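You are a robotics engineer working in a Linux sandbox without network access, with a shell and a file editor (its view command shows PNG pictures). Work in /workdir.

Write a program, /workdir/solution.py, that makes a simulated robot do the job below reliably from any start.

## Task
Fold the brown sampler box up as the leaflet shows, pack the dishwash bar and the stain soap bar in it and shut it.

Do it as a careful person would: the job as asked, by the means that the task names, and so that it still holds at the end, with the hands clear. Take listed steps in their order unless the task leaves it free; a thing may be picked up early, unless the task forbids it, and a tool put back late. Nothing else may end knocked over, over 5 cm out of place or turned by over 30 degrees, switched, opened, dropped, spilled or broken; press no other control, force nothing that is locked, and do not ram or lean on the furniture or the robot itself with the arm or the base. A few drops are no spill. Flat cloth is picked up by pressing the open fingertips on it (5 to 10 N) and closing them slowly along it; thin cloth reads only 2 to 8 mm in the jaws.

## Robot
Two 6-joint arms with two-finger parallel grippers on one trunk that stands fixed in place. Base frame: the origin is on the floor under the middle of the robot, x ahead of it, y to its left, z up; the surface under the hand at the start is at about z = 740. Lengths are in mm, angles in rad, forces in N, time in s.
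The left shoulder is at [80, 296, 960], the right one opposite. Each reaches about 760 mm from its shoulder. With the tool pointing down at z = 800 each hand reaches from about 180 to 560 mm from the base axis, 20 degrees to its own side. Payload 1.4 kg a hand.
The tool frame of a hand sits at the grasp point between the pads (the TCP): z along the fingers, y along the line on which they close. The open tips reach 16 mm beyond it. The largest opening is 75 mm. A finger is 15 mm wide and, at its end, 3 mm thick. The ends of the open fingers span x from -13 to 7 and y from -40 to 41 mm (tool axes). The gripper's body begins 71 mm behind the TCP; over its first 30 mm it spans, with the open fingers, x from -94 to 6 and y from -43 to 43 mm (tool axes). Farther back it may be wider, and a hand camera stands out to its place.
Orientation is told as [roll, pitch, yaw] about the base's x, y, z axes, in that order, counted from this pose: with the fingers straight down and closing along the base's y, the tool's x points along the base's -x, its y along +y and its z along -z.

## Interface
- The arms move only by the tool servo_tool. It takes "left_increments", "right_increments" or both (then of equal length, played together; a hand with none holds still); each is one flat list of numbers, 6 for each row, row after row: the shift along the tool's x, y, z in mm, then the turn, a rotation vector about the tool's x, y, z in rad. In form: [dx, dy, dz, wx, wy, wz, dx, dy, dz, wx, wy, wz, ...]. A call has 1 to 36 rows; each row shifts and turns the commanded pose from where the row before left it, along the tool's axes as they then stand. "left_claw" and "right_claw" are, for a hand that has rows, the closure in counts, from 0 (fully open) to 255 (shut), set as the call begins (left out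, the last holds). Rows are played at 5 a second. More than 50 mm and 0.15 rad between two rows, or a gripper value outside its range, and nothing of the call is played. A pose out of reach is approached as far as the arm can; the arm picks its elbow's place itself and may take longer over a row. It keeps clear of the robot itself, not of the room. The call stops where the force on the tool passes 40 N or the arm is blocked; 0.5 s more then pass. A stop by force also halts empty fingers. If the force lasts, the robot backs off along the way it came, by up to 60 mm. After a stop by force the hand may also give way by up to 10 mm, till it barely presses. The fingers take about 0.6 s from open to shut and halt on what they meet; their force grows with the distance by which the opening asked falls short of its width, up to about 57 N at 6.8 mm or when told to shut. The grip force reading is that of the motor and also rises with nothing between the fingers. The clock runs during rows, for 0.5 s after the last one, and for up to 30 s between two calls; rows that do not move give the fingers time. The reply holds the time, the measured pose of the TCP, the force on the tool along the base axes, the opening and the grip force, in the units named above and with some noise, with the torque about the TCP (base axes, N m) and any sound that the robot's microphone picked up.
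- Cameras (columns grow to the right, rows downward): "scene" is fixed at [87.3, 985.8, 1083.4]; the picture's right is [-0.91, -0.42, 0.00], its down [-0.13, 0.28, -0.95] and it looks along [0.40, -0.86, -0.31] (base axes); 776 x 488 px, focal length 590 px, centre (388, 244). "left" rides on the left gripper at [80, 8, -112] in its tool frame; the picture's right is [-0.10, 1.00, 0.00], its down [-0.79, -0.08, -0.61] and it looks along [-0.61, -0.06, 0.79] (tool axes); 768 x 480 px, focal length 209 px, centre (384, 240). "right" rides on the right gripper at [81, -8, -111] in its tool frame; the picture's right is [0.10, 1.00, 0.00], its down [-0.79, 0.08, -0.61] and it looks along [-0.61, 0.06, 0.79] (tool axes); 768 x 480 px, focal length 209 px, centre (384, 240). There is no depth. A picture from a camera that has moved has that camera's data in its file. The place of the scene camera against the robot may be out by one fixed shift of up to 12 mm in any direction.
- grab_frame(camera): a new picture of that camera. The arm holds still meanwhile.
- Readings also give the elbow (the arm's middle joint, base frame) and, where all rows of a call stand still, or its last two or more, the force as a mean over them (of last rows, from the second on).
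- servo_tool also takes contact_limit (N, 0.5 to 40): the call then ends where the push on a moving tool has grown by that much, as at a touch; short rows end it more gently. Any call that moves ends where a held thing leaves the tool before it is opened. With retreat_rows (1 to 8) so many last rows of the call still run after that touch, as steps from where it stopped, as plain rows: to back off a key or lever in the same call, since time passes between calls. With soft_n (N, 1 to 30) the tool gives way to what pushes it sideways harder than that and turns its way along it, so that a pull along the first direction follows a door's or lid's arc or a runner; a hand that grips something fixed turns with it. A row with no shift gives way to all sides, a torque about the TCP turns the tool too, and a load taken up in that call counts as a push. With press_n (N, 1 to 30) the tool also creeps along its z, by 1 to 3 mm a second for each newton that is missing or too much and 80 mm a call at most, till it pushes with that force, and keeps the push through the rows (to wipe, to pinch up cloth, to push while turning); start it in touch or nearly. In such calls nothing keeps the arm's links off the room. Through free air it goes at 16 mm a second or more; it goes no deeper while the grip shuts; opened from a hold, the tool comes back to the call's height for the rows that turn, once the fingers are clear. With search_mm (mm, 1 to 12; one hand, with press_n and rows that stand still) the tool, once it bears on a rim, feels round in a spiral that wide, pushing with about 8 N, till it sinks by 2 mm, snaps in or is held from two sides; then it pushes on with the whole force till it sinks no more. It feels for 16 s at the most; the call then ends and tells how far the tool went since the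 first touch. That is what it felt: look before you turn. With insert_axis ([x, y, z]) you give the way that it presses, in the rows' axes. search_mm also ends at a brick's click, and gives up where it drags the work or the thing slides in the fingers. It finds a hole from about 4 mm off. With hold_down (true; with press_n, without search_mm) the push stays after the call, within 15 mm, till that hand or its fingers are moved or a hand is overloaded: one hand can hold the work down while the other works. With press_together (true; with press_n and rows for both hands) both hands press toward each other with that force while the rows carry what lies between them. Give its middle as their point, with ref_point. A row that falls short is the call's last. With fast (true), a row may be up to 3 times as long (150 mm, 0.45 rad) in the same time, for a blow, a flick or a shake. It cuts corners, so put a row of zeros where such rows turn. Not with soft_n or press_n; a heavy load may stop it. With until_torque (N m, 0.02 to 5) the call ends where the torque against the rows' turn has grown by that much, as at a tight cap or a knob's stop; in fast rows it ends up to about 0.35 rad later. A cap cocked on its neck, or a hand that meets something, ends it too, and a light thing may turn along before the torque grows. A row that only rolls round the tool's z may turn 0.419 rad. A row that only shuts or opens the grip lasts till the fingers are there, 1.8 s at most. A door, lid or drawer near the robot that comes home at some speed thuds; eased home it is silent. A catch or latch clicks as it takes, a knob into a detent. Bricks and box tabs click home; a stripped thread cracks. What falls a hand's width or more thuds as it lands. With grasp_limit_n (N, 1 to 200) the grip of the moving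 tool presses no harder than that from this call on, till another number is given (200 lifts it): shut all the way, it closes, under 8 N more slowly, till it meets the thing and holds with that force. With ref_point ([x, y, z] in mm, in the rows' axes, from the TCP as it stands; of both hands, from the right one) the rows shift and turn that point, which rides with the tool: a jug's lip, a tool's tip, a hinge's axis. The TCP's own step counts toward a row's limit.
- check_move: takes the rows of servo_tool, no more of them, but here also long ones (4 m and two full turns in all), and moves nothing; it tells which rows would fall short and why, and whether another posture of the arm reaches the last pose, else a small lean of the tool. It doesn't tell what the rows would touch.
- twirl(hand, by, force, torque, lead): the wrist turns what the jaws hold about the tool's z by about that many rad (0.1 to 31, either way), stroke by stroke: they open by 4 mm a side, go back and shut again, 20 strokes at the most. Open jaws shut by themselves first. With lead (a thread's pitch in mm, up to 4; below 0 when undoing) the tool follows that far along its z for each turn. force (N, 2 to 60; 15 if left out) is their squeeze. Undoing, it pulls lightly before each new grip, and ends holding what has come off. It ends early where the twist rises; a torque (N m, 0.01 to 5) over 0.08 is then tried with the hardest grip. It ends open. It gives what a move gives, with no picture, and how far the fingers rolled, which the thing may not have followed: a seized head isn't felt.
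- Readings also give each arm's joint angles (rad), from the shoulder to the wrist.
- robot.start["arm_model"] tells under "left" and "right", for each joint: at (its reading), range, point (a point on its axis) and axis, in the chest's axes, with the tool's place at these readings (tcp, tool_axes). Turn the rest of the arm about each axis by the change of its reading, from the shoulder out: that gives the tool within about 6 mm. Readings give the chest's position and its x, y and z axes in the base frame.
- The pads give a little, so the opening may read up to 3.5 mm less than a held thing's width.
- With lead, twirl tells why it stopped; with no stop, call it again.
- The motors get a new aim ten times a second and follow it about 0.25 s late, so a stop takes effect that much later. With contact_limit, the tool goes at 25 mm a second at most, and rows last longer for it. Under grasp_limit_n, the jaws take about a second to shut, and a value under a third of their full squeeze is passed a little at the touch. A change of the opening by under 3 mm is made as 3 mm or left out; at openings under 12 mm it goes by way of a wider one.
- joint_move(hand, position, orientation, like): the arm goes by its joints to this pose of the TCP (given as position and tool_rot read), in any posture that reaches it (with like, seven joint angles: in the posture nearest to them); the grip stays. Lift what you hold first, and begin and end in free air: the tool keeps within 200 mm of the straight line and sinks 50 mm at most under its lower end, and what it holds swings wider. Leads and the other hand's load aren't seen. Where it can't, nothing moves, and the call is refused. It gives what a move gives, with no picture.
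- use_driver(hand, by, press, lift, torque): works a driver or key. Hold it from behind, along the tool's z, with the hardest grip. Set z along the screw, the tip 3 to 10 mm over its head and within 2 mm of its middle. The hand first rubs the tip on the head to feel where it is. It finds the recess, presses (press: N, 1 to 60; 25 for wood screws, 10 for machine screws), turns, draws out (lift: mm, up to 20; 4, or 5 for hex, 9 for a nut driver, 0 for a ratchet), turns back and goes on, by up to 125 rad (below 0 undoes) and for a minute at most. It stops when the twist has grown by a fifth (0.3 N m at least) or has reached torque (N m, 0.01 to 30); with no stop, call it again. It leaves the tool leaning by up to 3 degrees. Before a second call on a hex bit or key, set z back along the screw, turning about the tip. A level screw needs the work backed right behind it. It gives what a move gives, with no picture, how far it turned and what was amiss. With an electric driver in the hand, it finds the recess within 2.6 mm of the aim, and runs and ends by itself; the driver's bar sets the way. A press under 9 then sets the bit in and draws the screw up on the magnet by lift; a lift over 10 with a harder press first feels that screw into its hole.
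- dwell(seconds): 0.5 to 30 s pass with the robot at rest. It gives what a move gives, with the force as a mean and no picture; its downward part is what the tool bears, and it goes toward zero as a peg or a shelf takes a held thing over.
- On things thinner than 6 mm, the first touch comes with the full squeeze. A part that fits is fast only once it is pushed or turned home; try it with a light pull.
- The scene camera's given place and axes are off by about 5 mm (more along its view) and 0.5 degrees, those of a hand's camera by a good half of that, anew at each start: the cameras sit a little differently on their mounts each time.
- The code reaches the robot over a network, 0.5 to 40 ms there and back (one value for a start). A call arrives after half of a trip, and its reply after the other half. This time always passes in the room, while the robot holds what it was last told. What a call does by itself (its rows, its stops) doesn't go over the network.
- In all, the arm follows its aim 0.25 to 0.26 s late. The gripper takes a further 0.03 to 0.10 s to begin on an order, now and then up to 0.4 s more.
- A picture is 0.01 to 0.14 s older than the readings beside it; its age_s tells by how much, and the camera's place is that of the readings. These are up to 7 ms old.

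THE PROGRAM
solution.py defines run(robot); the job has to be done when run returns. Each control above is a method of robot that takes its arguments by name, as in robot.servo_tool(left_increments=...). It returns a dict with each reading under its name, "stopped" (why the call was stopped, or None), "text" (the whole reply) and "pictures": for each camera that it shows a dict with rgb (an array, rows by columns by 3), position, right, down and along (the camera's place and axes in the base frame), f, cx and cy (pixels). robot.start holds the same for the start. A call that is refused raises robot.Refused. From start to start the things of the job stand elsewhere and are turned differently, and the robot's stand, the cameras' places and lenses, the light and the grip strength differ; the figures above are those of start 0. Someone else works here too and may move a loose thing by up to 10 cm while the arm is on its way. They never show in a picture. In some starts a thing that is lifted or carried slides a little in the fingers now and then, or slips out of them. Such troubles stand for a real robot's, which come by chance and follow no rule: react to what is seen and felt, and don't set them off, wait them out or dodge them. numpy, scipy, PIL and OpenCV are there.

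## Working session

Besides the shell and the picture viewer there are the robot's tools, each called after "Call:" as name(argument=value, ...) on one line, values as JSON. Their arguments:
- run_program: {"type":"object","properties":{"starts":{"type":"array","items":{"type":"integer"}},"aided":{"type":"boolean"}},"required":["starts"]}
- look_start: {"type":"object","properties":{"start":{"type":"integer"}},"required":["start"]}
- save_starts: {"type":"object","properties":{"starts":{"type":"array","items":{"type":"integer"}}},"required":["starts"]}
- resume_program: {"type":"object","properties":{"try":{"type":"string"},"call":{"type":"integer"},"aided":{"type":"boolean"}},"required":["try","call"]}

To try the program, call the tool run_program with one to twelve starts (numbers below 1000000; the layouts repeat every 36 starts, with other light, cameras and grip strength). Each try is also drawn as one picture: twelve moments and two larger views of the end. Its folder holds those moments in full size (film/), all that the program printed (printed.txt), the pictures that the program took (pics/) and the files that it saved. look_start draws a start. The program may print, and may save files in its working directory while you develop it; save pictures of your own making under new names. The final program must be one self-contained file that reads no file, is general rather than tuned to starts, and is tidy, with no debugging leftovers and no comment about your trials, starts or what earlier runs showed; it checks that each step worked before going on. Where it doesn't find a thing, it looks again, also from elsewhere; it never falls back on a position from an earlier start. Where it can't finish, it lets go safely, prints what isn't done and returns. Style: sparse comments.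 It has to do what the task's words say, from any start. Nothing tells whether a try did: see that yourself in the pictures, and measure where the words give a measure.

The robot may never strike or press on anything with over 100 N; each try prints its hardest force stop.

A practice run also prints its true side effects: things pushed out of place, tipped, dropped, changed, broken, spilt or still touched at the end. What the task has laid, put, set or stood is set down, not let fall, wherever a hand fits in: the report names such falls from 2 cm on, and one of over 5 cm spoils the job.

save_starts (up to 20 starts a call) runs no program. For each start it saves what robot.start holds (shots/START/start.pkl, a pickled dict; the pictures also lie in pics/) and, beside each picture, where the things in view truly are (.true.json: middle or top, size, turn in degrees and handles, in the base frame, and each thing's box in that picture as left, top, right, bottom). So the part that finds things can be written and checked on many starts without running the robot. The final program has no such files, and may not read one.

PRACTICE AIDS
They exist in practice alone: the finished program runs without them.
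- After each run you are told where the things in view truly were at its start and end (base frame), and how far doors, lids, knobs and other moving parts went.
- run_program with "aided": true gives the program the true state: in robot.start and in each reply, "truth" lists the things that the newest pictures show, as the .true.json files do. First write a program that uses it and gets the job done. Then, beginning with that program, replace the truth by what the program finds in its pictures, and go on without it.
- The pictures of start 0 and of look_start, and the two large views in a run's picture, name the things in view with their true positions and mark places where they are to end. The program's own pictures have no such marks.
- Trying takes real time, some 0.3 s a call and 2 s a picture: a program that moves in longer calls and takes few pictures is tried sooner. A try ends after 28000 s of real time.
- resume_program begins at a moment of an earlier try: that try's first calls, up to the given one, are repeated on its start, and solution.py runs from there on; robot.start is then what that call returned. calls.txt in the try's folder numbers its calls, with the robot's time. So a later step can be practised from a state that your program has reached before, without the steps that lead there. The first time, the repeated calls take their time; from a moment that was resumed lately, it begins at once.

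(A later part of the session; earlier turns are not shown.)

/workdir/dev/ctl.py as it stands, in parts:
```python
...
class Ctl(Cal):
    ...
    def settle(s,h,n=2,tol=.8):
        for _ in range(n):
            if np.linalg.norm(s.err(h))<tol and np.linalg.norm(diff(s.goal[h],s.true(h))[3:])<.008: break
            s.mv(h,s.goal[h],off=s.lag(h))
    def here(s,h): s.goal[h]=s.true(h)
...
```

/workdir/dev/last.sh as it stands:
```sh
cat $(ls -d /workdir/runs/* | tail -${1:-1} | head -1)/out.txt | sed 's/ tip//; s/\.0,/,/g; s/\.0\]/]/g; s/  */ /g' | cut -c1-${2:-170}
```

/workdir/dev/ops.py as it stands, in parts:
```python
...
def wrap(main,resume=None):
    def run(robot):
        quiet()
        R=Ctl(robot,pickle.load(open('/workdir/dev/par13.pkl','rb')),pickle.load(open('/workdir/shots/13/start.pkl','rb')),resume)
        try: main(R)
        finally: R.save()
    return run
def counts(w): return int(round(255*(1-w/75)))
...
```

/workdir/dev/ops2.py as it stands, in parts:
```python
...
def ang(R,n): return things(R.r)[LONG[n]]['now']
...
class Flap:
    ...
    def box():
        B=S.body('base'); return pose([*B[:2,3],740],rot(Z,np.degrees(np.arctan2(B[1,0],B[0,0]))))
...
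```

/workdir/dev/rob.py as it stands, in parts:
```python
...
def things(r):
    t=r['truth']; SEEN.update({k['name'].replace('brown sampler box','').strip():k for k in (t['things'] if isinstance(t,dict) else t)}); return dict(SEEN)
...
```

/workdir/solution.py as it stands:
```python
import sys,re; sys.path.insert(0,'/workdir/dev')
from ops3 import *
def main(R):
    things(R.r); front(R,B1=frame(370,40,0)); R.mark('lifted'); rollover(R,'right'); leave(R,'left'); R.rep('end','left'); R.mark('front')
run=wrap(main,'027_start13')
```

```bash
cd /workdir; cat dev/mock.py dev/try_mock.py; cat dev/cal3.py; ls runs
```

```text
"""Offline stand-in for the robot and the box, to design motions."""
import sys; sys.path.insert(0,'/workdir/dev')
import mujoco as mj, pickle, numpy as np, cv2
from scipy.spatial import ConvexHull
from rob import Chain,pose,rpy,R0,H,read,se3,app,Rot,PANELS,sym,mirror,flip
START=pickle.load(open('/workdir/shots/13/start.pkl','rb'))
LONG=dict(sideR='right side',sideL='left side',bearR='right back ear',bearL='left back ear',fearR='right front ear',fearL='left front ear',front='front wall',top='wall top',inner='inner wall',back='back wall',lid='lid',wingR='right lid wing',wingL='left lid wing',flap='lid flap')
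LEN=dict(side=156,bear=54,fear=54,fron=173,top=170,inne=170,back=173,lid=164,wing=144,flap=159)
POLY={n:p[3] for n,p in PANELS.items()}
EAR=[(90,78.2),(142.8,78.2),(142.8,118),(134.5,138.5),(90,138.5)]
SIDE=[(86.5,-78.2),(143,-78.2),(143,78.2),(86.5,78.2)]
POLY.update(bearR=EAR,bearL=mirror(EAR),fearR=flip(EAR),fearL=flip(mirror(EAR)),inner=sym([(82,-202.5),(84.5,-146.4)]),sideR=[(86.5,-78.2),(145,-78.2),(145,78.2),(86.5,78.2)],flap=sym([(79.5,292.6),(66.7,342.8)]))
KP=np.array([280,280,280,17,15,15.]); KD=np.array([14,14,12,.9,.7,.6]); FR=np.array([.8,1.1,.9,.17,.14,.12])
def s_(a,k=1): return ' '.join(f'{x*k:.6g}' for x in np.ravel(a))
def rod(a,b,r):
    a=np.array(a,float); b=np.array(b,float); d=(b-a)/np.linalg.norm(b-a); e=np.cross(d,[.3,.5,.8]); e/=np.linalg.norm(e); f=np.cross(d,e)
    return [c+r*(np.cos(t)*e+np.sin(t)*f) for c in (a,b) for t in np.arange(10)*np.pi/5]
def blk(x,y,z): return [(a,b,c) for a in x for b in y for c in z]
class Sim:
    class Refused(Exception): pass
    def __init__(s,box=(400,100,0),sets={},bars=((325,-253,169),(450,-267,138)),seed=None,edge=215,mu=.7,k=.09,muc=.45,arms=None):
        rg=np.random.default_rng(seed or 0); nz=0 if seed is None else 1; s.rg=rg; s.nz=nz
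        s.ch={h:Chain(START,h) for h in H}; s.mesh=[]; A=[]
        def G(V,name,col,ex=''):
            V=np.array(V,float); s.mesh.append((V,ConvexHull(V),col,name)); A.append(f'<mesh name="{name}" vertex="{s_(V,1e-3)}"/>')
            return f'<geom name="{name}" type="mesh" mesh="{name}" {ex}/>'
        mu*=1+nz*rg.uniform(-.12,.12); k*=1+nz*rg.uniform(-.15,.15); W=''; act=''; eq=''
        s.mesh.append((np.array(blk((edge,900),(-600,900),(720,740)),float),ConvexHull(blk((edge,900),(-600,900),(720,740))),(150,180,165),None))
        W+=f'<geom name="table" type="box" pos="{(edge+1200)/2e3} 0 .69" size="{(1200-edge)/2e3} 1.5 .05" friction=".45" conaffinity="15" contype="0"/>'
        W+='<body name="plat">'+G(blk((-200,140),(-420,420),(820,850)),'platform',(70,70,80),'contype="0" conaffinity="4"')+'</body>'
        for ih,h in enumerate(H):
            c=s.ch[h]; ct=f'contype="{1+ih}" conaffinity="{2-ih+4}" friction="{mu}" density="500"'; col=((90,90,130),(130,90,90))[ih]
            off=nz*rg.normal(0,1,3)*[1.2,1.2,.8]; prev=-off; x=''
            for i in range(6):
                x+=f'<body name="{h}{i}" pos="{s_(c.pt[i]-prev,1e-3)}" gravcomp="1"><joint name="{h}{i}" axis="{s_(c.ax[i])}" armature="{.05 if i<3 else .004}" damping="{KD[i]}" frictionloss="{FR[i]*(1+nz*rg.uniform(-.25,.25))}" solreffriction=".004 1" solimpfriction=".999 .9999 .001"/>'
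                x+=G(rod([0,0,0],c.pt[i+1]-c.pt[i],(30,32,27,28,27)[i]),f'{h}_link{i}',col,ct if i>1 else 'contype="0" conaffinity="0" density="500"') if i<5 else '<inertial pos="0 0 0" mass=".05" diaginertia="1e-5 1e-5 1e-5"/>'
                prev=c.pt[i]; act+=f'<position name="{h}{i}" joint="{h}{i}" kp="{KP[i]}"/>'
            Rt=c.T0[:3,:3]@Rot.from_rotvec(nz*rg.normal(0,.008,3)).as_matrix()
            x+=f'<body name="{h}" pos="{s_(c.T0[:3,3]-prev,1e-3)}" quat="{s_(np.roll(Rot.from_matrix(Rt).as_quat(),1))}" gravcomp="1">'
            for a in np.eye(3): x+=f'<joint type="slide" axis="{s_(a)}" stiffness="7000" damping="120"/>'
            x+=G(blk((-88,0),(-48,48),(-81,-62)),h+'_plate',col,ct)+G(rod([-45,0,-80],[-45,0,-175],29),h+'_motor',col,ct)+G(blk((-16,98),(-12,12),(-132,-108)),h+'_cam',col,ct)
            for g,sg in (('p',1),('m',-1)):
                x+=f'<body name="{h}{g}" gravcomp="1"><joint name="{h}{g}" type="slide" axis="0 {sg} 0" armature=".5" damping="20" range="0 .0376" solreflimit=".004 1"/>'
                for j,lv in enumerate((((16,-8,3),(-32,-46,16.5)),((-32,-46,16.5),(-52,-82,22)),((-52,-94,23),(-60,-94,23)))):
                    x+=G([(a,sg*b,z) for z,x0,t in lv for a in (x0,7) for b in (0.02,t)],f'{h}_{g}{j}',tuple(np.array(col)*.75),ct)
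                x+='</body>'; act+=f'<motor name="{h}{g}" joint="{h}{g}"/>'
            eq+=f'<joint joint1="{h}p" joint2="{h}m" solref=".004 1" solimp=".99 .999 .001"/>'
            W+=x+'</body>'*7
        def panel(n):
            par,piv,ax,_=PANELS[n]; x=f'<body name="{n}">'
            if par is None: x=f'<body name="base" pos="{box[0]/1e3} {box[1]/1e3} .7415" euler="0 0 {np.radians(box[2])}"><freejoint name="base"/>'
            else: x+=f'<joint name="{n}" pos="{s_([*piv,0],1e-3)}" axis="{s_([*ax,0])}" armature="2e-5" damping=".002" frictionloss="{.11*k*LEN[n[:4]]/170}" solreffriction=".004 1" solimpfriction=".999 .9999 .001" stiffness=".5" range="-3 3.05" solreflimit=".004 1"/>'
            x+=G([(u,v,z) for u,v in POLY[n] for z in (-1.5,1.5)],n,(205,165,120),f'density="200" contype="4" conaffinity="7" friction="{muc}"')
            return x+''.join(panel(m) for m in PANELS if PANELS[m][0]==n)+'</body>'
        W+=panel('base')
        for i,b in enumerate(bars):
            W+=f'<body name="bar{i}" pos="{b[0]/1e3} {b[1]/1e3} .749" euler="0 0 {np.radians(b[2])}"><freejoint/>'+G(blk((-44,44),(-26,26),(-9,9)),f'bar{i}',((60,160,70),(60,110,200))[i],'density="1100" contype="4" conaffinity="7" friction=".45"')+'</body>'
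        s.m=m=mj.MjModel.from_xml_string(f'<mujoco><compiler angle="radian"/><option timestep=".002" integrator="implicitfast" cone="elliptic" impratio="20" iterations="40" noslip_iterations="2" tolerance="1e-6"/><default><geom solref=".005 1" solimp=".99 .998 .001"/></default><asset>{"".join(A)}</asset><worldbody>{W}</worldbody><equality>{eq}</equality><actuator>{act}</actuator><contact><exclude body1="front" body2="inner"/></contact></mujoco>')
        s.d=d=mj.MjData(m); ad=lambda n:m.joint(n).qposadr[0]
        s.qa={h:[ad(f'{h}{i}') for i in range(6)] for h in H}; s.ga={h:ad(h+'p') for h in H}; s.ca={h:m.actuator(h+'0').id for h in H}
        s.locked=sets.get('top',0)==90; s.at=np.radians([90,90]); s.ha=np.array([ad(n) for n in LONG]); s.set=np.radians([sets.get(n,0.) for n in LONG]); d.qpos[s.ha]=s.set; s.hj=[m.joint(n).id for n in LONG]; s.My=k*np.array([LEN[n[:4]] for n in LONG])/170; s.kap=np.full(len(LONG),.53); s.hi=np.where(s.set>.03,s.set/.555+.1,0); s.lo=np.where(s.set<-.03,s.set/.555-.1,0); s.crease()
        s.qc={h:s.ch[h].at.copy() for h in H}
        for h,T in (arms or {}).items(): s.qc[h]=s.ch[h].ik(T,s.qc[h],n=200)[0]
        for h in H: d.qpos[s.qa[h]]=s.qc[h]-s.ch[h].at; d.qpos[[ad(h+'p'),ad(h+'m')]]=.0375
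        s.cmd={h:s.ch[h].fk(s.qc[h]) for h in H}; s.w={h:75. for h in H}; s.wt=dict(s.w); s.lim={h:57. for h in H}; s.gf={h:0 for h in H}
        s.film=[]; s.hits={}; s.rec=None; s.t_rec=0; s.sound=None
        s.run(.2); s.start=s.reply(None); s.start.update({k:START[k] for k in ('arm_model','chest position','chest axes')})
    def crease(s):
        th=s.d.qpos[s.ha]; y=np.radians(10); new=th>s.hi+.002
        s.kap=np.where(new,np.maximum(.48,s.kap-(th-s.hi)*.3),np.where(th>s.hi-.1,s.kap+(.58-s.kap)*.001,s.kap)); s.hi=np.maximum(s.hi,th); s.lo=np.minimum(s.lo,th)
        rest=np.where(s.hi>-s.lo,s.kap*np.maximum(s.hi-y,0),.55*np.minimum(s.lo+y,0)); s.m.qpos_spring[s.ha]=rest
        s.m.jnt_stiffness[s.hj]=s.My/np.maximum(y,np.maximum(s.hi,-s.lo)-abs(rest))
        if s.locked: s.m.qpos_spring[s.ha[6]]=np.pi/2; s.m.qpos_spring[s.ha[7:9]]=s.at; s.m.jnt_stiffness[s.hj[6:9]]=1
        elif abs(np.degrees(th[6])-90)<7 and np.degrees(th[6:9].sum())>265: s.locked=True; s.sound='click'; s.at=np.radians([90,90])
    def q(s,h): return s.d.qpos[s.qa[h]]+s.ch[h].at
    def wrench(s,h):
        J=s.ch[h].fk(s.q(h),True)[1].copy(); J[:3]/=1000
        v=s.d.qvel[s.m.joint(h+'0').dofadr[0]+np.arange(6)]
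        return -np.linalg.solve(J@J.T+1e-5*np.eye(6),J@(KP*(s.qc[h]-s.q(h))-KD*v))
    def run(s,T,to=None):
        d=s.d; n=max(1,round(T/.02)); q0=dict(s.qc)
        for i in range(n):
            for h in H:
                if to and h in to: s.qc[h]=q0[h]+(to[h]-q0[h])*(i+1)/n
                d.ctrl[s.ca[h]:s.ca[h]+6]=s.qc[h]-s.ch[h].at
            for j in range(5):
                for h in H:
                    w=d.qpos[s.ga[h]]*2e3; sp=.5 if s.lim[h]>56 else .3
                    s.w[h]=np.clip(s.w[h]+np.clip((s.wt[h] or -7)-s.w[h],-sp,sp),w-s.lim[h]/8.4,w+6.8)
                    s.gf[h]=8.4*(w-s.w[h]); d.ctrl[s.ca[h]+6:s.ca[h]+8]=-s.gf[h]
                mj.mj_step(s.m,d,2)
                s.crease()
            if i%3==0:
                f=np.zeros(6)
                for k in range(d.ncon):
                    a,b=sorted(s.m.geom(int(g)).name for g in d.contact.geom[k])
                    if '_' in a+b and a[:6]!=b[:6]:
                        mj.mj_contactForce(s.m,d,k,f); s.hits[a,b]=max(s.hits.get((a,b),0),f[0])
            if s.rec and d.time>=s.t_rec: s.snap(f'{d.time:.1f}'); s.t_rec=d.time+s.rec
    def touched(s,thr=.5):
        t=' '.join(f"{a.replace('left_','L').replace('right_','R')}/{b.replace('left_','L').replace('right_','R')}:{f:.0f}" for (a,b),f in s.hits.items() if f>thr); s.hits={}; return t
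    def gap(s):
        g={h:[i for i in range(s.m.ngeom) if s.m.geom(i).name.startswith(h+'_')] for h in H}
        return min(mj.mj_geomDistance(s.m,s.d,a,b,.08,None) for a in g['left'] for b in g['right'])*1e3
    def body(s,n): b=s.d.body(n); return pose(b.xpos*1e3,b.xmat.reshape(3,3))
    def angles(s): return dict(zip(LONG,np.degrees(s.d.qpos[s.ha])))
    def reply(s,stop,text=''):
        r=dict(stopped=stop,text=text,time_s=s.d.time,pictures={},sound=s.sound); s.sound=None
        for h in H:
            T=s.ch[h].fk(s.q(h)); w=s.wrench(h)
            r.update({h+'_position':list(T[:3,3]),h+'_tool_rot':list(Rot.from_matrix(T[:3,:3]@R0).as_euler('xyz')),h+'_force':list(w[:3]),h+'_torque':list(w[3:]),h+'_gripper_width':round(s.d.qpos[s.ga[h]]*2e3,1),h+'_grip_force':max(0,s.gf[h]),h+'_joint angles':list(np.insert(s.q(h),2,0))})
        B=s.body('base'); r['truth']=[dict(name='brown sampler box',centre=B[:3,3].round().tolist(),yaw=round(float(np.degrees(np.arctan2(B[1,0],B[0,0]))),1),tilt=round(np.degrees(np.arccos(min(1,B[2,2])))))]+[dict(name='brown sampler box '+LONG[n],now=a) for n,a in s.angles().items()]
        for i,n in enumerate(('dishwash bar','stain soap bar')):
            B=s.body(f'bar{i}'); r['truth'].append(dict(name=n,centre=B[:3,3].round().tolist(),yaw=round(float(np.degrees(np.arctan2(B[1,0],B[0,0]))),1),tilt=round(np.degrees(np.arccos(min(1,B[2,2]))))))
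        return r
    def servo_tool(s,**k):
        rw={h:np.reshape(k[h+'_increments'],(-1,6)) for h in H if h+'_increments' in k}; stop=None; text=''
        for h in rw:
            assert len(rw[h])<=36 and np.linalg.norm(rw[h][:,:3],axis=1).max()<=50 and np.linalg.norm(rw[h][:,3:],axis=1).max()<=.15
            if h+'_claw' in k: s.wt[h]=75*(1-k[h+'_claw']/255)
            if 'grasp_limit_n' in k: s.lim[h]=min(57,k['grasp_limit_n'])
        for i in range(len(rw[h])):
            to={}
            for h in rw:
                s.cmd[h]=s.cmd[h]@se3(rw[h][i]); to[h],e=s.ch[h].ik(s.cmd[h],s.qc[h])
                if e>2: text=f'{h} short by {e:.0f} {to[h].round(2)}'
            s.run(.2,to)
            if any(np.linalg.norm(s.wrench(h)[:3])>40 for h in rw):
                stop='force limit'
                for h in H: s.qc[h]=s.q(h); s.cmd[h]=s.ch[h].fk(s.qc[h])
            if stop or text: break
        s.run(.3); s.mingap=min(getattr(s,'mingap',99),s.gap())
        if text:
            for h in rw: s.cmd[h]=s.ch[h].fk(s.q(h))
        return s.reply(stop,text)
    def dwell(s,seconds): s.run(min(seconds,.5)); return s.reply(None)
    def grab_frame(s,camera): r=s.reply(None); r['pictures']={camera:None}; return r
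    def snap(s,tag=''): s.film.append((tag,s.d.xpos.copy(),s.d.xmat.copy()))
    def draw(s,fr,az,el,c,span,n):
        tag,xp,xm=fr; a,e=np.radians([az,el]); f=-np.array([np.cos(a)*np.cos(e),np.sin(a)*np.cos(e),np.sin(e)]); r=np.array([-np.sin(a),np.cos(a),0]); M=np.array([r,np.cross(f,r),f])
        hh=int(n*.8); im=np.full((hh,n,3),245,'u1'); zb=np.full((hh,n),1e9); idb=np.zeros((hh,n),int); k=0
        for V,hull,col,name in s.mesh:
            R=np.eye(3); t=0
            if name: b=s.m.geom(name).bodyid[0]; R=xm[b].reshape(3,3); t=xp[b]*1e3
            P=(V@R.T+t-c)@M.T*(n/span)+[n/2,hh*.68,0]; N=hull.equations[:,:3]@R.T@M.T; k+=1
            for tri,nn in zip(hull.simplices,N):
                if nn[2]>-1e-3: continue
                p=P[tri]; x0,y0=np.clip(p[:,:2].min(0).astype(int),0,[n,hh]); x1,y1=np.clip(p[:,:2].max(0).astype(int)+2,0,[n,hh])
                if x1<=x0 or y1<=y0: continue
                mk=np.zeros((y1-y0,x1-x0),'u1'); cv2.fillConvexPoly(mk,((p[:,:2]-[x0,y0])*16).astype('i4'),1,shift=4)
                Y,X=np.mgrid[y0:y1,x0:x1]; z=np.clip(p[0,2]-((X-p[0,0])*nn[0]+(Y-p[0,1])*nn[1])/nn[2],p[:,2].min(),p[:,2].max()); mk=(mk>0)&(z<zb[y0:y1,x0:x1])
                zb[y0:y1,x0:x1][mk]=z[mk]; idb[y0:y1,x0:x1][mk]=k; im[y0:y1,x0:x1][mk]=np.clip(np.array(col)*(.8+.4*(nn@[-.4,-.7,-.5])),0,255)
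        ed=(idb!=np.roll(idb,1,0))|(idb!=np.roll(idb,1,1)); im[ed]=im[ed]*.55; cv2.putText(im,tag,(3,13),0,.45,(200,0,0),1); return im
    def sheet(s,views=((0,25),),c=None,span=420,n=300,cols=4,pick=None,path='/workdir/dev/v.png'):
        fs=s.film if pick is None else [s.film[int(i)] for i in np.linspace(0,len(s.film)-1,pick)]; b=s.m.body('base').id
        ims=[s.draw(f,az,el,f[1][b]*1e3+(0 if c is None else np.array(c)@f[2][b].reshape(3,3).T),span,n) for f in fs for az,el in views]
        ims+=[ims[0]*0]*(-len(ims)%cols); cv2.imwrite(path,np.vstack([np.hstack(ims[i:i+cols]) for i in range(0,len(ims),cols)])[...,::-1])
import os; os.environ['OMP_NUM_THREADS']='1'
import sys,runpy; sys.path.insert(0,'/workdir/dev')
from ops2 import *
S,R=mock(**eval('dict('+sys.argv[1]+')'))
runpy.run_path('/workdir/solution.py')['main'](R); print(S.touched(),S.mingap); S.film and S.sheet(**eval("dict("+(sys.argv[2:]+["views=((0,0),),c=[0,-60,20],span=330"])[0]+")"))
import sys; sys.path.insert(0,'dev')
from rob import *
from scipy.optimize import least_squares
_,st,data=pickle.load(open('dev/cal.pkl','rb'))
np.set_printoptions(precision=2)
def grav(ch,q):
    T,J,P=ch.fk(q,True); A=J[3:].T
    pts=[(P[1]+P[2])/2,(P[2]+P[3])/2,P[4],(P[5]+T[:3,3])/2*0+P[5]*.6+T[:3,3]*.4]; ms=[1.4,1.0,.8,.8]; first=[1,2,3,5]
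    return np.array([sum(np.cross(p-P[i],[0,0,-9.81e-3*m])@A[i] for p,m,f in zip(pts,ms,first) if f>=i) for i in range(6)])
for h in H:
    ch=Chain(st,h); D=data[h]; G=[grav(ch,d[0]) for d in D]
    for use in ('omb',):
        def res(x,raw=False):
            out=[]
            for (q,qc,M,X,Ct,n),g in zip(D,G):
                dq=x[:6]*.03
                if 'g' in use: dq=dq+x[18:24]*.005*g
                if 'l' in use: dq=dq+x[24:30]*.005*np.tanh((qc-q)/.003)
                if 's' in use: dq=dq+x[30:36]*.02*(q-ch.at)
                T=ch.fk(q+dq)@np.linalg.inv(ch.fk(q))@M
                if 'b' in use: c=ch.pt[0]; T=pose(c,np.eye(3))@se3(x[12:18]*[4,4,4,.01,.01,.01])@pose(-c,np.eye(3))@T
                Xm=X@se3(x[6:12]*[3,3,3,.006,.006,.006]) if 'm' in use else X
                d=diff(Ct@np.linalg.inv(Xm),T); out.append(np.r_[d[:3],np.degrees(d[3:])*3])
            return np.array(out) if raw else np.r_[np.ravel(out),x*.5]
        s=least_squares(res,np.zeros(36),loss='soft_l1'); r=res(s.x,True)
        print(h,use,'rms',np.sqrt((r**2).mean(0))/[1,1,1,3,3,3],'off',np.degrees(s.x[:6]*.03))
    print('mount',s.x[6:12]*[3,3,3,.34,.34,.34],'base',s.x[12:18]*[4,4,4,.57,.57,.57],'\ng',s.x[18:24]*.29,'l',s.x[24:30]*.29,'s',s.x[30:36]*.02)
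    globals().setdefault('par',{})[h]=s.x
pickle.dump(par,open('dev/par13.pkl','wb'))
003_start0
004_start13
005_start13
006_start13
007_start13
008_start13
009_start13
010_start13
011_start13
012_start13
013_start13
014_start13
015_start13
016_start13
017_start13
018_start13
019_start13
020_start13
021_start13
022_start13
023_start13
024_start13
025_start13
026_start13
027_start13
```

Call:
resume_program(try="027_start13", call=159, aided=true)

```text
start 13: the program ran to its end; ended at 506 s after 84 calls; force stops 0; side effects: none; picture: runs/028_start13/film.png
truly, at the start (base frame, mm): brown sampler box middle [452.0, 91.0, 741.0], turned 4.0 degrees; dishwash bar middle [325.0, -253.0, 749.0], turned 169.0 degrees; brown sampler box inside top [452.0, 93.0, 743.0], turned 4.0 degrees; stain soap bar middle [450.0, -267.0, 749.0], turned 138.0 degrees; brown sampler box left lid wing middle [331.0, 302.0, 741.0], turned to 0.0 degrees (shut 90.0, open 0.0); brown sampler box inner wall middle [466.0, -84.0, 741.0], turned to 0.0 degrees (shut 90.0, open 0.0); brown sampler box left front ear middle [346.0, -25.0, 741.0], turned to -0.0 degrees (shut 90.0, open 0.0); brown sampler box lid flap middle [428.0, 407.0, 741.0], turned to 0.0 degrees (shut 90.0, open 0.0); brown sampler box wall top middle [463.0, -52.0, 741.0], turned to -0.0 degrees (shut 90.0, open 0.0); brown sampler box lid middle [436.0, 307.0, 741.0], turned to 0.0 degrees (shut 90.0, open 0.0); brown sampler box front wall middle [461.0, -20.0, 741.0], turned to -0.0 degrees (shut 90.0, open 0.0); brown sampler box left back ear middle [329.0, 189.0, 741.0], turned to 0.0 degrees (shut 90.0, open 0.0); brown sampler box left side middle [337.0, 82.0, 741.0],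 turned to -0.0 degrees (shut 90.0, open 0.0); brown sampler box back wall middle [444.0, 201.0, 741.0], turned to -0.0 degrees (shut 90.0, open 0.0); brown sampler box right lid wing middle [539.0, 318.0, 741.0], turned to 0.0 degrees (shut 90.0, open 0.0); brown sampler box right front ear middle [576.0, -7.0, 741.0], turned to -0.0 degrees (shut 90.0, open 0.0)
truly, at the end (base frame, mm): brown sampler box middle [372.0, 59.0, 741.0], turned -2.0 degrees; dishwash bar middle [325.0, -253.0, 749.0], turned 169.0 degrees; brown sampler box inside top [372.0, 61.0, 743.0], turned -2.0 degrees; stain soap bar middle [450.0, -267.0, 749.0], turned 138.0 degrees; brown sampler box inner wall middle [368.0, -37.0, 809.0], turned to 70.6 degrees (shut 90.0, open 0.0); brown sampler box wall top middle [367.0, -60.0, 790.0], turned to 24.7 degrees (shut 90.0, open 0.0); brown sampler box front wall middle [368.0, -41.0, 764.0], turned to 50.9 degrees (shut 90.0, open 0.0); brown sampler box left front ear middle [311.0, -17.0, 771.0], turned to 89.1 degrees (shut 90.0, open 0.0); brown sampler box right front ear middle [427.0, -22.0, 771.0], turned to 89.1 degrees (shut 90.0, open 0.0); brown sampler box right back ear middle [434.0, 135.0, 771.0], turned to 90.0 degrees (shut 90.0, open 0.0); brown sampler box left back ear middle [318.0, 140.0, 771.0], turned to 89.9 degrees (shut 90.0, open 0.0); brown sampler box right side middle [460.0, 55.0, 771.0], turned to 88.0 degrees (shut 90.0, open 0.0); brown sampler box left side middle [285.0, 63.0, 771.0], turned to 88.2 degrees (shut 90.0, open 0.0); brown sampler box back wall middle [377.0, 170.0, 742.0], turned to 0.0 degrees (shut 90.0, open 0.0); brown sampler box lid middle [382.0, 275.0, 742.0], turned to -0.1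 degrees (shut 90.0, open 0.0); brown sampler box right lid wing middle [486.0, 274.0, 742.0], turned to 0.2 degrees (shut 90.0, open 0.0)
truly, parts that move: brown sampler box left lid wing turns from 90 (shut) to 0 (open) degrees: 0 at the start, 0 to 0.4 on the way, 0.4 at the end; brown sampler box inner wall turns from 90 (shut) to 0 (open) degrees: 0 at the start, -0.6 to 130.9 on the way, 70.6 at the end; brown sampler box left front ear turns from 90 (shut) to 0 (open) degrees: -0 at the start, -11 to 172.1 on the way, 89.1 at the end; brown sampler box lid flap turns from 90 (shut) to 0 (open) degrees: 0 at the start, 0 to 0 on the way, 0 at the end; brown sampler box wall top turns from 90 (shut) to 0 (open) degrees: -0 at the start, -1.2 to 54.5 on the way, 24.7 at the end; brown sampler box lid turns from 90 (shut) to 0 (open) degrees: 0 at the start, -0.1 to 0 on the way, -0.1 at the end; brown sampler box front wall turns from 90 (shut) to 0 (open) degrees: -0 at the start, -0.2 to 90.5 on the way, 50.9 at the end; brown sampler box left back ear turns from 90 (shut) to 0 (open) degrees: 0 at the start, -11.3 to 172.1 on the way, 89.9 at the end
```

```bash
cd /workdir; sh dev/last.sh 1 200
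```

```text
pinch inner -0>20 set 4.6 [-1. 1.]
pinch inner 5>24 set 6.3 [0. 8.]
pinch inner 6>29 set 10.1 [0. 6.]
pinch inner 10>37 set 13.5 [ 1. -1.]
pinch inner 14>38 set 15.2 [ 2. -1.]
under r t474 [ -36.1 -174.5 10. ] [-6 -4 2] w51.0 g0 [401, 85, 741] -5.0 t0 lefrea=90 lesi=88 inwa=15 rifrea=90 lebaea=90 risi=87 
bite r t475 [ -35.8 -188.4 22.1] [ 2 -3 18] w10.2 g60 [407, 104, 742] -7.0 t0 inwa=33 ribaea=90 
risen r t477 [ -35.1 -165.3 44.8] [2 0 1] w2.2 g60 [406, 105, 743] -7.0 t1 wato=8 inwa=60 
hold l t484 [ 0.5 18.6 3.3] [-6 3 19] w74.2 g0 [372, 61, 741] -2.0 t0 wato=6 inwa=63 
lift r t487 [ -34.2 -100.7 105.3] [ -3 -10 0] w2.2 g60 [372, 61, 741] -2.0 t0 frwa=65 wato=2 inwa=31 
lifted r t490 [ -31.4 -141.6 131.2] [ 0 1 -3] w30.0 g0 [372, 60, 741] -2.0 t0 frwa=30 inwa=36 
MARK lifted 490.0
upright r t494 [-21.2 -76.4 74.8] [-6 -4 3] w54.0 g0 [372, 60, 741] -2.0 t0 frwa=86 wato=5 inwa=48 
over r t496 [-19.5 -63. 48.2] [-2 -4 7] w54.2 g0 [372, 60, 741] -2.0 t0 frwa=90 wato=12 inwa=80 
v113 r t498 [-17.5 -64.1 39.1] [-6 -5 6] w44.5 g2 [372, 60, 741] -2.0 t0 inwa=104 
v135 r t499 [-16.3 -66.9 31.1] [-5 -6 5] w34.7 g1 [372, 60, 741] -2.0 t0 wato=10 inwa=126 
v155 r t500 [-16.1 -71. 25.8] [-6 -5 7] w24.6 g5 [372, 60, 741] -2.0 t0 wato=22 inwa=131 
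squeeze r t502 [-15.2 -78.4 24.4] [3 6 4] w9.8 g53 [372, 59, 742] -2.0 t0 wato=54 inwa=123 
off r t504 [-13. -76.4 92.2] [ 1 1 -2] w35.9 g0 [372, 59, 741] -2.0 t0 frwa=51 wato=25 inwa=71 
end l t506 [ 3.3 17.1 91.4] [-1 0 -3] w74.4 g0 [372, 59, 741] -2.0 t0 
MARK front 505.5
```

```bash
cd /workdir; ls runs | tail -3; ls runs/028_start13 runs/028_start13/pics | head -60; cat runs/028_start13/calls.txt | tail -30
```

```text
026_start13
027_start13
028_start13
runs/028_start13:
calls.txt
film
film.png
log.pkl
out.txt
printed.txt
solution.py
214 468.6 s servo_tool
215 470.1 s servo_tool
216 470.8 s servo_tool
217 471.5 s servo_tool
218 472.8 s servo_tool
219 473.6 s servo_tool
220 474.9 s servo_tool
221 476.6 s servo_tool
222 478.1 s servo_tool
223 478.8 s servo_tool
224 481.6 s servo_tool
225 482.3 s servo_tool
226 483.2 s servo_tool
227 484.1 s servo_tool
228 486.8 s servo_tool
229 488.0 s servo_tool
230 489.1 s servo_tool
231 490.0 s servo_tool
232 491.9 s servo_tool
233 492.6 s servo_tool
234 494.5 s servo_tool
235 495.8 s servo_tool
236 496.5 s servo_tool
237 497.7 s servo_tool
238 498.8 s servo_tool
239 500.0 s servo_tool
240 502.0 s servo_tool
241 502.9 s servo_tool
242 504.0 s servo_tool
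243 505.5 s servo_toolls: cannot access 'runs/028_start13/pics': No such file or directory
```

View /workdir/runs/028_start13/film.png

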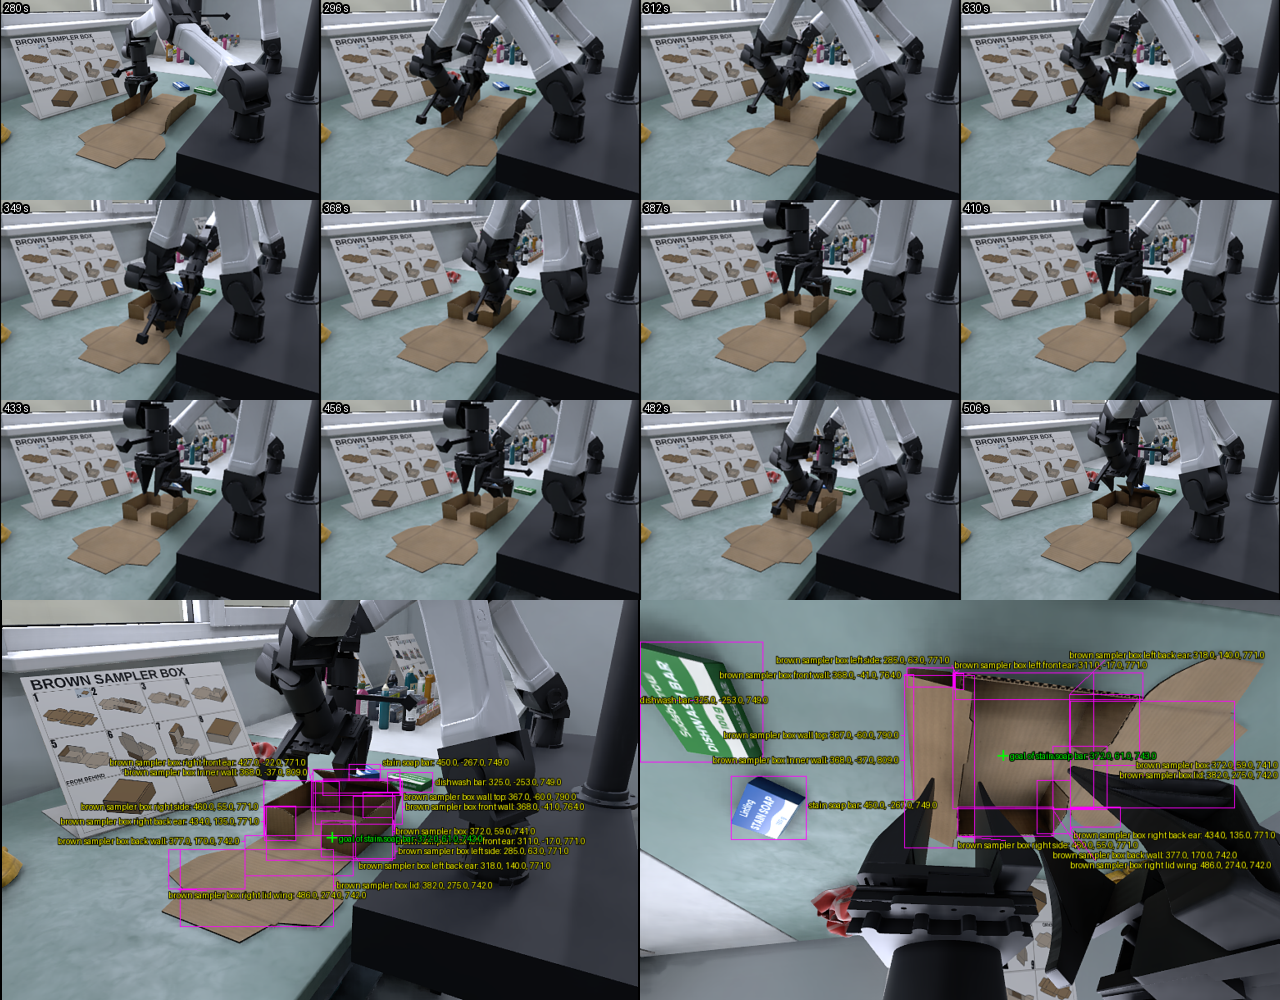

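```bash
cd /workdir; cat > solution.py <<'E'
import sys,re; sys.path.insert(0,'/workdir/dev')
from ops3 import *
def main(R):
    things(R.r); h='right'; R.rep('start',h); T=R.goal[h]
    R.mv(h,T,claw=255,grip=16,n=2,off=R.lag(h)); R.rep('soft',h)
    for d in (3,6,9,12):
        R.mv(h,up(T,-d),F=[0,0,-10],n=2); R.rep(f'down{d}',h); print(R.r['text'][-200:] if 'click' in R.r['text'] else '',ang(R,'top'),ang(R,'inner'))
    R.here(h); R.mv(h,R.goal[h],claw=255,grip=200,n=3); R.rep('hard',h)
    R.here(h); R.mv(h,R.goal[h],claw=counts(36),n=2); R.mv(h,up(R.goal[h],70)); R.rep('off',h)
run=wrap(main,'028_start13')
E
```

```text
(no output)
```

Call:
resume_program(try="028_start13", call=240, aided=true)

```text
start 13: the program ran to its end; ended at 510 s after 8 calls; force stops 0; side effects: sampler is still touched; picture: runs/029_start13/film.png
truly, at the start (base frame, mm): brown sampler box middle [452.0, 91.0, 741.0], turned 4.0 degrees; dishwash bar middle [325.0, -253.0, 749.0], turned 169.0 degrees; brown sampler box inside top [452.0, 93.0, 743.0], turned 4.0 degrees; stain soap bar middle [450.0, -267.0, 749.0], turned 138.0 degrees; brown sampler box left lid wing middle [331.0, 302.0, 741.0], turned to 0.0 degrees (shut 90.0, open 0.0); brown sampler box inner wall middle [466.0, -84.0, 741.0], turned to 0.0 degrees (shut 90.0, open 0.0); brown sampler box left front ear middle [346.0, -25.0, 741.0], turned to -0.0 degrees (shut 90.0, open 0.0); brown sampler box lid flap middle [428.0, 407.0, 741.0], turned to 0.0 degrees (shut 90.0, open 0.0); brown sampler box wall top middle [463.0, -52.0, 741.0], turned to -0.0 degrees (shut 90.0, open 0.0); brown sampler box lid middle [436.0, 307.0, 741.0], turned to 0.0 degrees (shut 90.0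, open 0.0); brown sampler box front wall middle [461.0, -20.0, 741.0], turned to -0.0 degrees (shut 90.0, open 0.0); brown sampler box left back ear middle [329.0, 189.0, 741.0], turned to 0.0 degrees (shut 90.0, open 0.0); brown sampler box left side middle [337.0, 82.0, 741.0], turned to -0.0 degrees (shut 90.0, open 0.0); brown sampler box back wall middle [444.0, 201.0, 741.0], turned to -0.0 degrees (shut 90.0, open 0.0); brown sampler box right lid wing middle [539.0, 318.0, 741.0], turned to 0.0 degrees (shut 90.0, open 0.0); brown sampler box right front ear middle [576.0, -7.0, 741.0], turned to -0.0 degrees (shut 90.0, open 0.0)
truly, at the end (base frame, mm): brown sampler box middle [373.0, 57.0, 741.0], turned -3.0 degrees; dishwash bar middle [325.0, -253.0, 749.0], turned 169.0 degrees; brown sampler box inside top [373.0, 59.0, 743.0], turned -3.0 degrees; stain soap bar middle [450.0, -267.0, 749.0], turned 138.0 degrees; brown sampler box inner wall middle [368.0, -35.0, 806.0], turned to 70.8 degrees (shut 90.0, open 0.0); brown sampler box wall top middle [367.0, -60.0, 791.0], turned to 32.3 degrees (shut 90.0, open 0.0); brown sampler box right back ear middle [434.0, 133.0, 771.0], turned to 90.0 degrees (shut 90.0, open 0.0); brown sampler box left back ear middle [318.0, 138.0, 771.0], turned to 89.9 degrees (shut 90.0, open 0.0); brown sampler box front wall middle [368.0, -42.0, 764.0], turned to 51.8 degrees (shut 90.0, open 0.0); brown sampler box left front ear middle [311.0, -18.0, 771.0], turned to 89.0 degrees (shut 90.0, open 0.0); brown sampler box back wall middle [378.0, 168.0, 742.0], turned to 0.2 degrees (shut 90.0, open 0.0); brown sampler box right side middle [460.0, 53.0, 771.0], turned to 88.0 degrees (shut 90.0, open 0.0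); brown sampler box left side middle [285.0, 62.0, 771.0], turned to 88.2 degrees (shut 90.0, open 0.0); brown sampler box right front ear middle [427.0, -24.0, 771.0], turned to 88.9 degrees (shut 90.0, open 0.0); brown sampler box lid middle [383.0, 273.0, 742.0], turned to -0.2 degrees (shut 90.0, open 0.0); brown sampler box right lid wing middle [488.0, 272.0, 742.0], turned to 0.2 degrees (shut 90.0, open 0.0)
truly, parts that move: brown sampler box left lid wing turns from 90 (shut) to 0 (open) degrees: 0 at the start, 0 to 0.4 on the way, 0.4 at the end; brown sampler box inner wall turns from 90 (shut) to 0 (open) degrees: 0 at the start, -0.6 to 130.9 on the way, 70.8 at the end; brown sampler box left front ear turns from 90 (shut) to 0 (open) degrees: -0 at the start, -0 to 91 on the way, 89 at the end; brown sampler box lid flap turns from 90 (shut) to 0 (open) degrees: 0 at the start, 0 to 0 on the way, 0 at the end; brown sampler box wall top turns from 90 (shut) to 0 (open) degrees: -0 at the start, -1.2 to 60.6 on the way, 32.3 at the end; brown sampler box lid turns from 90 (shut) to 0 (open) degrees: 0 at the start, -0.2 to 0 on the way, -0.2 at the end; brown sampler box front wall turns from 90 (shut) to 0 (open) degrees: -0 at the start, -0.2 to 90.5 on the way, 51.8 at the end; brown sampler box left back ear turns from 90 (shut) to 0 (open) degrees: 0 at the start, 0 to 91.1 on the way, 89.9 at the end
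```

```bash
cd /workdir; sh dev/last.sh 1 300
```

```text
start r t502 [-15.2 -78.4 24.4] [3 5 4] w9.8 g53 [372, 59, 742] -2.0 t0 inwa=123 frwa=90 wato=54 lefrea=90 rifrea=90 ribaea=90 lebaea=90 risi=88 lesi=88 
soft r t503 [-15.2 -78.4 24.4] [-5 -1 2] w10.6 g19 [372, 59, 741] -2.0 t0 inwa=122 
down3 r t504 [-15.7 -79.5 22.4] [ 4 3 14] w10.7 g20 [372, 59, 741] -2.0 t0 wato=56 
 56.4 121.1
down6 r t505 [-15.4 -80.2 21.5] [ 3 4 19] w10.7 g20 [372, 59, 741] -2.0 t0 
 57.3 120.4
down9 r t506 [-16.3 -80. 20.4] [-2 -1 23] w10.7 g20 [372, 59, 741] -2.0 t0 inwa=120 
 57.9 120.0
down12 r t507 [-15.4 -80.1 17.4] [ 0 1 21] w10.9 g17 [372, 59, 741] -2.0 t0 wato=59 
 58.7 119.4
hard r t508 [-15.3 -80.1 19.4] [0 5 4] w9.4 g60 [373, 58, 742] -3.0 t1 wato=61 
off r t510 [-12.8 -78. 86.3] [ 1 2 -3] w36.2 g0 [373, 57, 741] -3.0 t0 inwa=71 frwa=52 wato=32 
```

```bash
cd /workdir; cat > solution.py <<'E'
import sys,re; sys.path.insert(0,'/workdir/dev')
from ops3 import *
def main(R):
    things(R.r); h='right'; R.rep('start',h); B=R.box(); M=aim(-Z,-U); u=-15
    def rep(t): R.rep(t,h); print('   ',[ang(R,n) for n in ('front','top','inner')],[l for l in R.r['text'].split('\n') if 'click' in l or 'sound' in l])
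    R.mv(h,R.goal[h],claw=counts(20),n=2); rep('open')
    R.mv(h,B@at([u,-75,9],rot(U,0)@M,tip()),n=3); R.settle(h,1); rep('deep')
    R.mv(h,B@at([u,-78.5,9],rot(U,-3)@M,tip()),claw=255,n=3,hold=2); rep('squeeze')
    R.mv(h,B@at([u,-80,9],rot(U,-7)@M,tip()),claw=255,n=3,hold=2); rep('tilt')
    R.mv(h,B@at([u,-80,4],rot(U,-7)@M,tip()),claw=255,n=3,hold=2); rep('down')
    R.here(h); R.mv(h,R.goal[h],claw=counts(30),n=2); R.mv(h,up(R.goal[h],70)); rep('off')
    R.pic('left'); R.pic('right')
run=wrap(main,'028_start13')
E
```

```text
(no output)
```

Call:
resume_program(try="028_start13", call=240, aided=true)

```text
start 13: the program ran to its end; ended at 511 s after 10 calls; force stops 0; side effects: sampler is still touched; picture: runs/030_start13/film.png
truly, at the start (base frame, mm): brown sampler box middle [452.0, 91.0, 741.0], turned 4.0 degrees; dishwash bar middle [325.0, -253.0, 749.0], turned 169.0 degrees; brown sampler box inside top [452.0, 93.0, 743.0], turned 4.0 degrees; stain soap bar middle [450.0, -267.0, 749.0], turned 138.0 degrees; brown sampler box left lid wing middle [331.0, 302.0, 741.0], turned to 0.0 degrees (shut 90.0, open 0.0); brown sampler box inner wall middle [466.0, -84.0, 741.0], turned to 0.0 degrees (shut 90.0, open 0.0); brown sampler box left front ear middle [346.0, -25.0, 741.0], turned to -0.0 degrees (shut 90.0, open 0.0); brown sampler box lid flap middle [428.0, 407.0, 741.0], turned to 0.0 degrees (shut 90.0, open 0.0); brown sampler box wall top middle [463.0, -52.0, 741.0], turned to -0.0 degrees (shut 90.0, open 0.0); brown sampler box lid middle [436.0, 307.0, 741.0], turned to 0.0 degrees (shut 90.0, open 0.0); brown sampler box front wall middle [461.0, -20.0, 741.0], turned to -0.0 degrees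 (shut 90.0, open 0.0); brown sampler box left back ear middle [329.0, 189.0, 741.0], turned to 0.0 degrees (shut 90.0, open 0.0); brown sampler box left side middle [337.0, 82.0, 741.0], turned to -0.0 degrees (shut 90.0, open 0.0); brown sampler box back wall middle [444.0, 201.0, 741.0], turned to -0.0 degrees (shut 90.0, open 0.0); brown sampler box right lid wing middle [539.0, 318.0, 741.0], turned to 0.0 degrees (shut 90.0, open 0.0); brown sampler box right front ear middle [576.0, -7.0, 741.0], turned to -0.0 degrees (shut 90.0, open 0.0)
truly, at the end (base frame, mm): brown sampler box middle [374.0, 58.0, 741.0], turned -2.0 degrees; dishwash bar middle [325.0, -253.0, 749.0], turned 169.0 degrees; brown sampler box inside top [374.0, 60.0, 743.0], turned -2.0 degrees; stain soap bar middle [450.0, -267.0, 749.0], turned 138.0 degrees; brown sampler box inner wall middle [371.0, -34.0, 806.0], turned to 71.0 degrees (shut 90.0, open 0.0); brown sampler box wall top middle [370.0, -59.0, 791.0], turned to 31.6 degrees (shut 90.0, open 0.0); brown sampler box right back ear middle [434.0, 135.0, 771.0], turned to 90.0 degrees (shut 90.0, open 0.0); brown sampler box front wall middle [370.0, -41.0, 764.0], turned to 51.8 degrees (shut 90.0, open 0.0); brown sampler box left front ear middle [313.0, -18.0, 771.0], turned to 89.4 degrees (shut 90.0, open 0.0); brown sampler box left back ear middle [318.0, 138.0, 771.0], turned to 89.9 degrees (shut 90.0, open 0.0); brown sampler box back wall middle [377.0, 169.0, 742.0], turned to 0.1 degrees (shut 90.0, open 0.0); brown sampler box right side middle [461.0, 56.0, 771.0], turned to 88.0 degrees (shut 90.0, open 0.0); brown sampler box left side middle [286.0, 61.0, 771.0], turned to 88.2 degrees (shut 90.0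, open 0.0); brown sampler box right front ear middle [429.0, -22.0, 771.0], turned to 89.2 degrees (shut 90.0, open 0.0); brown sampler box lid middle [380.0, 275.0, 742.0], turned to -0.1 degrees (shut 90.0, open 0.0); brown sampler box right lid wing middle [485.0, 275.0, 742.0], turned to 0.2 degrees (shut 90.0, open 0.0)
truly, parts that move: brown sampler box left lid wing turns from 90 (shut) to 0 (open) degrees: 0 at the start, 0 to 0.4 on the way, 0.4 at the end; brown sampler box inner wall turns from 90 (shut) to 0 (open) degrees: 0 at the start, 0 to 123.9 on the way, 71 at the end; brown sampler box left front ear turns from 90 (shut) to 0 (open) degrees: -0 at the start, -0 to 90 on the way, 89.4 at the end; brown sampler box lid flap turns from 90 (shut) to 0 (open) degrees: 0 at the start, 0 to 0 on the way, 0 at the end; brown sampler box wall top turns from 90 (shut) to 0 (open) degrees: -0 at the start, -0 to 59.4 on the way, 31.6 at the end; brown sampler box lid turns from 90 (shut) to 0 (open) degrees: 0 at the start, -0.1 to 0 on the way, -0.1 at the end; brown sampler box front wall turns from 90 (shut) to 0 (open) degrees: -0 at the start, -0 to 90.5 on the way, 51.8 at the end; brown sampler box left back ear turns from 90 (shut) to 0 (open) degrees: 0 at the start, 0 to 89.9 on the way, 89.9 at the end
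```

```bash
cd /workdir; sh dev/last.sh 1 300
```

```text
start r t502 [-15.2 -78.4 24.4] [3 5 4] w9.8 g53 [372, 59, 742] -2.0 t0 inwa=123 frwa=90 wato=54 lefrea=90 ribaea=90 lebaea=90 risi=88 lesi=88 
open r t503 [-14.7 -74.8 25.1] [-4 -2 -1] w20.2 g1 [372, 59, 741] -2.0 t0 inwa=119 wato=44 
 [89.7, 43.8, 118.7] []
deep r t505 [-17.2 -73.9 10.1] [ 0 -1 5] w20.2 g2 [372, 59, 741] -2.0 t0 inwa=124 
 [90.3, 43.4, 123.8] []
squeeze r t506 [-17.5 -79.8 9.1] [-7 -8 -2] w8.5 g60 [373, 59, 742] -2.0 t0 inwa=122 wato=58 
 [90.5, 57.9, 121.5] []
tilt r t508 [-16.7 -78.8 11.9] [ -8 -12 3] w8.9 g60 [373, 58, 743] -2.0 t1 
 [90.5, 59.4, 120.1] []
down r t509 [-17.7 -78.8 11.9] [ -7 -12 2] w8.9 g60 [374, 58, 743] -2.0 t1 
 [90.5, 59.4, 120.1] []
off r t511 [-16.6 -79.1 83.1] [ 0 2 -3] w29.9 g0 [374, 58, 741] -2.0 t0 inwa=71 frwa=52 wato=32 
 [52, 31.6, 71.3] []
```

```bash
cd /workdir; cat > solution.py <<'E'
import sys,re; sys.path.insert(0,'/workdir/dev')
from ops3 import *
def main(R):
    things(R.r); h='right'; R.rep('start',h); B=R.box(); M=aim(-Z,-U); u=-15
    def rep(t): R.rep(t,h); print('   ',[ang(R,n) for n in ('front','top','inner')],[l for l in R.r['text'].split('\n') if 'click' in l or 'sound' in l])
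    P=lambda v,z,t:B@at([u,v,z],rot(U,t)@M,tip())
    R.mv(h,R.goal[h],claw=counts(20),n=2); rep('open')
    R.mv(h,P(-75,14,-3),n=3); R.settle(h,1); rep('deep')
    R.mv(h,P(-78.5,14,-6),claw=255,n=3,hold=2); rep('squeeze')
    R.mv(h,P(-78.5,14,-6),F=[0,0,-12],n=2); rep('push')
    for g in (35,22,14):
        R.mv(h,P(-78.5,10,-6),claw=255,grip=g,F=[0,0,-18],n=3); rep(f'g{g}')
    R.mv(h,P(-78.5,4,-6),F=[0,0,-18],n=3); rep('down')
    R.here(h); R.mv(h,R.goal[h],claw=counts(30),n=2,grip=200); R.mv(h,up(R.goal[h],70)); rep('off')
run=wrap(main,'028_start13')
E
```

```text
(no output)
```

Call:
resume_program(try="028_start13", call=240, aided=true)

```text
start 13: the program ran to its end; ended at 514 s after 11 calls; force stops 0; side effects: sampler is still touched; picture: runs/031_start13/film.png
truly, at the start (base frame, mm): brown sampler box middle [452.0, 91.0, 741.0], turned 4.0 degrees; dishwash bar middle [325.0, -253.0, 749.0], turned 169.0 degrees; brown sampler box inside top [452.0, 93.0, 743.0], turned 4.0 degrees; stain soap bar middle [450.0, -267.0, 749.0], turned 138.0 degrees; brown sampler box left lid wing middle [331.0, 302.0, 741.0], turned to 0.0 degrees (shut 90.0, open 0.0); brown sampler box inner wall middle [466.0, -84.0, 741.0], turned to 0.0 degrees (shut 90.0, open 0.0); brown sampler box left front ear middle [346.0, -25.0, 741.0], turned to -0.0 degrees (shut 90.0, open 0.0); brown sampler box lid flap middle [428.0, 407.0, 741.0], turned to 0.0 degrees (shut 90.0, open 0.0); brown sampler box wall top middle [463.0, -52.0, 741.0], turned to -0.0 degrees (shut 90.0, open 0.0); brown sampler box lid middle [436.0, 307.0, 741.0], turned to 0.0 degrees (shut 90.0, open 0.0); brown sampler box front wall middle [461.0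, -20.0, 741.0], turned to -0.0 degrees (shut 90.0, open 0.0); brown sampler box left back ear middle [329.0, 189.0, 741.0], turned to 0.0 degrees (shut 90.0, open 0.0); brown sampler box left side middle [337.0, 82.0, 741.0], turned to -0.0 degrees (shut 90.0, open 0.0); brown sampler box back wall middle [444.0, 201.0, 741.0], turned to -0.0 degrees (shut 90.0, open 0.0); brown sampler box right lid wing middle [539.0, 318.0, 741.0], turned to 0.0 degrees (shut 90.0, open 0.0); brown sampler box right front ear middle [576.0, -7.0, 741.0], turned to -0.0 degrees (shut 90.0, open 0.0)
truly, at the end (base frame, mm): brown sampler box middle [373.0, 59.0, 741.0], turned -2.0 degrees; dishwash bar middle [325.0, -253.0, 749.0], turned 169.0 degrees; brown sampler box inside top [373.0, 60.0, 743.0], turned -2.0 degrees; stain soap bar middle [450.0, -267.0, 749.0], turned 138.0 degrees; brown sampler box inner wall middle [370.0, -33.0, 806.0], turned to 70.9 degrees (shut 90.0, open 0.0); brown sampler box wall top middle [369.0, -59.0, 791.0], turned to 32.5 degrees (shut 90.0, open 0.0); brown sampler box right back ear middle [434.0, 135.0, 771.0], turned to 90.0 degrees (shut 90.0, open 0.0); brown sampler box front wall middle [369.0, -41.0, 764.0], turned to 51.9 degrees (shut 90.0, open 0.0); brown sampler box left front ear middle [312.0, -18.0, 771.0], turned to 89.5 degrees (shut 90.0, open 0.0); brown sampler box left back ear middle [318.0, 139.0, 771.0], turned to 89.9 degrees (shut 90.0, open 0.0); brown sampler box back wall middle [377.0, 169.0, 742.0], turned to 0.1 degrees (shut 90.0, open 0.0); brown sampler box right side middle [461.0, 56.0, 771.0], turned to 88.0 degrees (shut 90.0, open 0.0); brown sampler box left side middle [286.0, 62.0, 771.0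], turned to 88.2 degrees (shut 90.0, open 0.0); brown sampler box right front ear middle [428.0, -22.0, 771.0], turned to 89.4 degrees (shut 90.0, open 0.0); brown sampler box lid middle [381.0, 275.0, 742.0], turned to -0.2 degrees (shut 90.0, open 0.0); brown sampler box right lid wing middle [485.0, 274.0, 742.0], turned to 0.2 degrees (shut 90.0, open 0.0)
truly, parts that move: brown sampler box left lid wing turns from 90 (shut) to 0 (open) degrees: 0 at the start, 0 to 0.4 on the way, 0.4 at the end; brown sampler box inner wall turns from 90 (shut) to 0 (open) degrees: 0 at the start, 0 to 123.8 on the way, 70.9 at the end; brown sampler box left front ear turns from 90 (shut) to 0 (open) degrees: -0 at the start, -0 to 90 on the way, 89.5 at the end; brown sampler box lid flap turns from 90 (shut) to 0 (open) degrees: 0 at the start, 0 to 0 on the way, 0 at the end; brown sampler box wall top turns from 90 (shut) to 0 (open) degrees: -0 at the start, -0 to 59.3 on the way, 32.5 at the end; brown sampler box lid turns from 90 (shut) to 0 (open) degrees: 0 at the start, -0.2 to 0 on the way, -0.2 at the end; brown sampler box front wall turns from 90 (shut) to 0 (open) degrees: -0 at the start, -0 to 90.5 on the way, 51.9 at the end; brown sampler box left back ear turns from 90 (shut) to 0 (open) degrees: 0 at the start, 0 to 89.9 on the way, 89.9 at the end
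```

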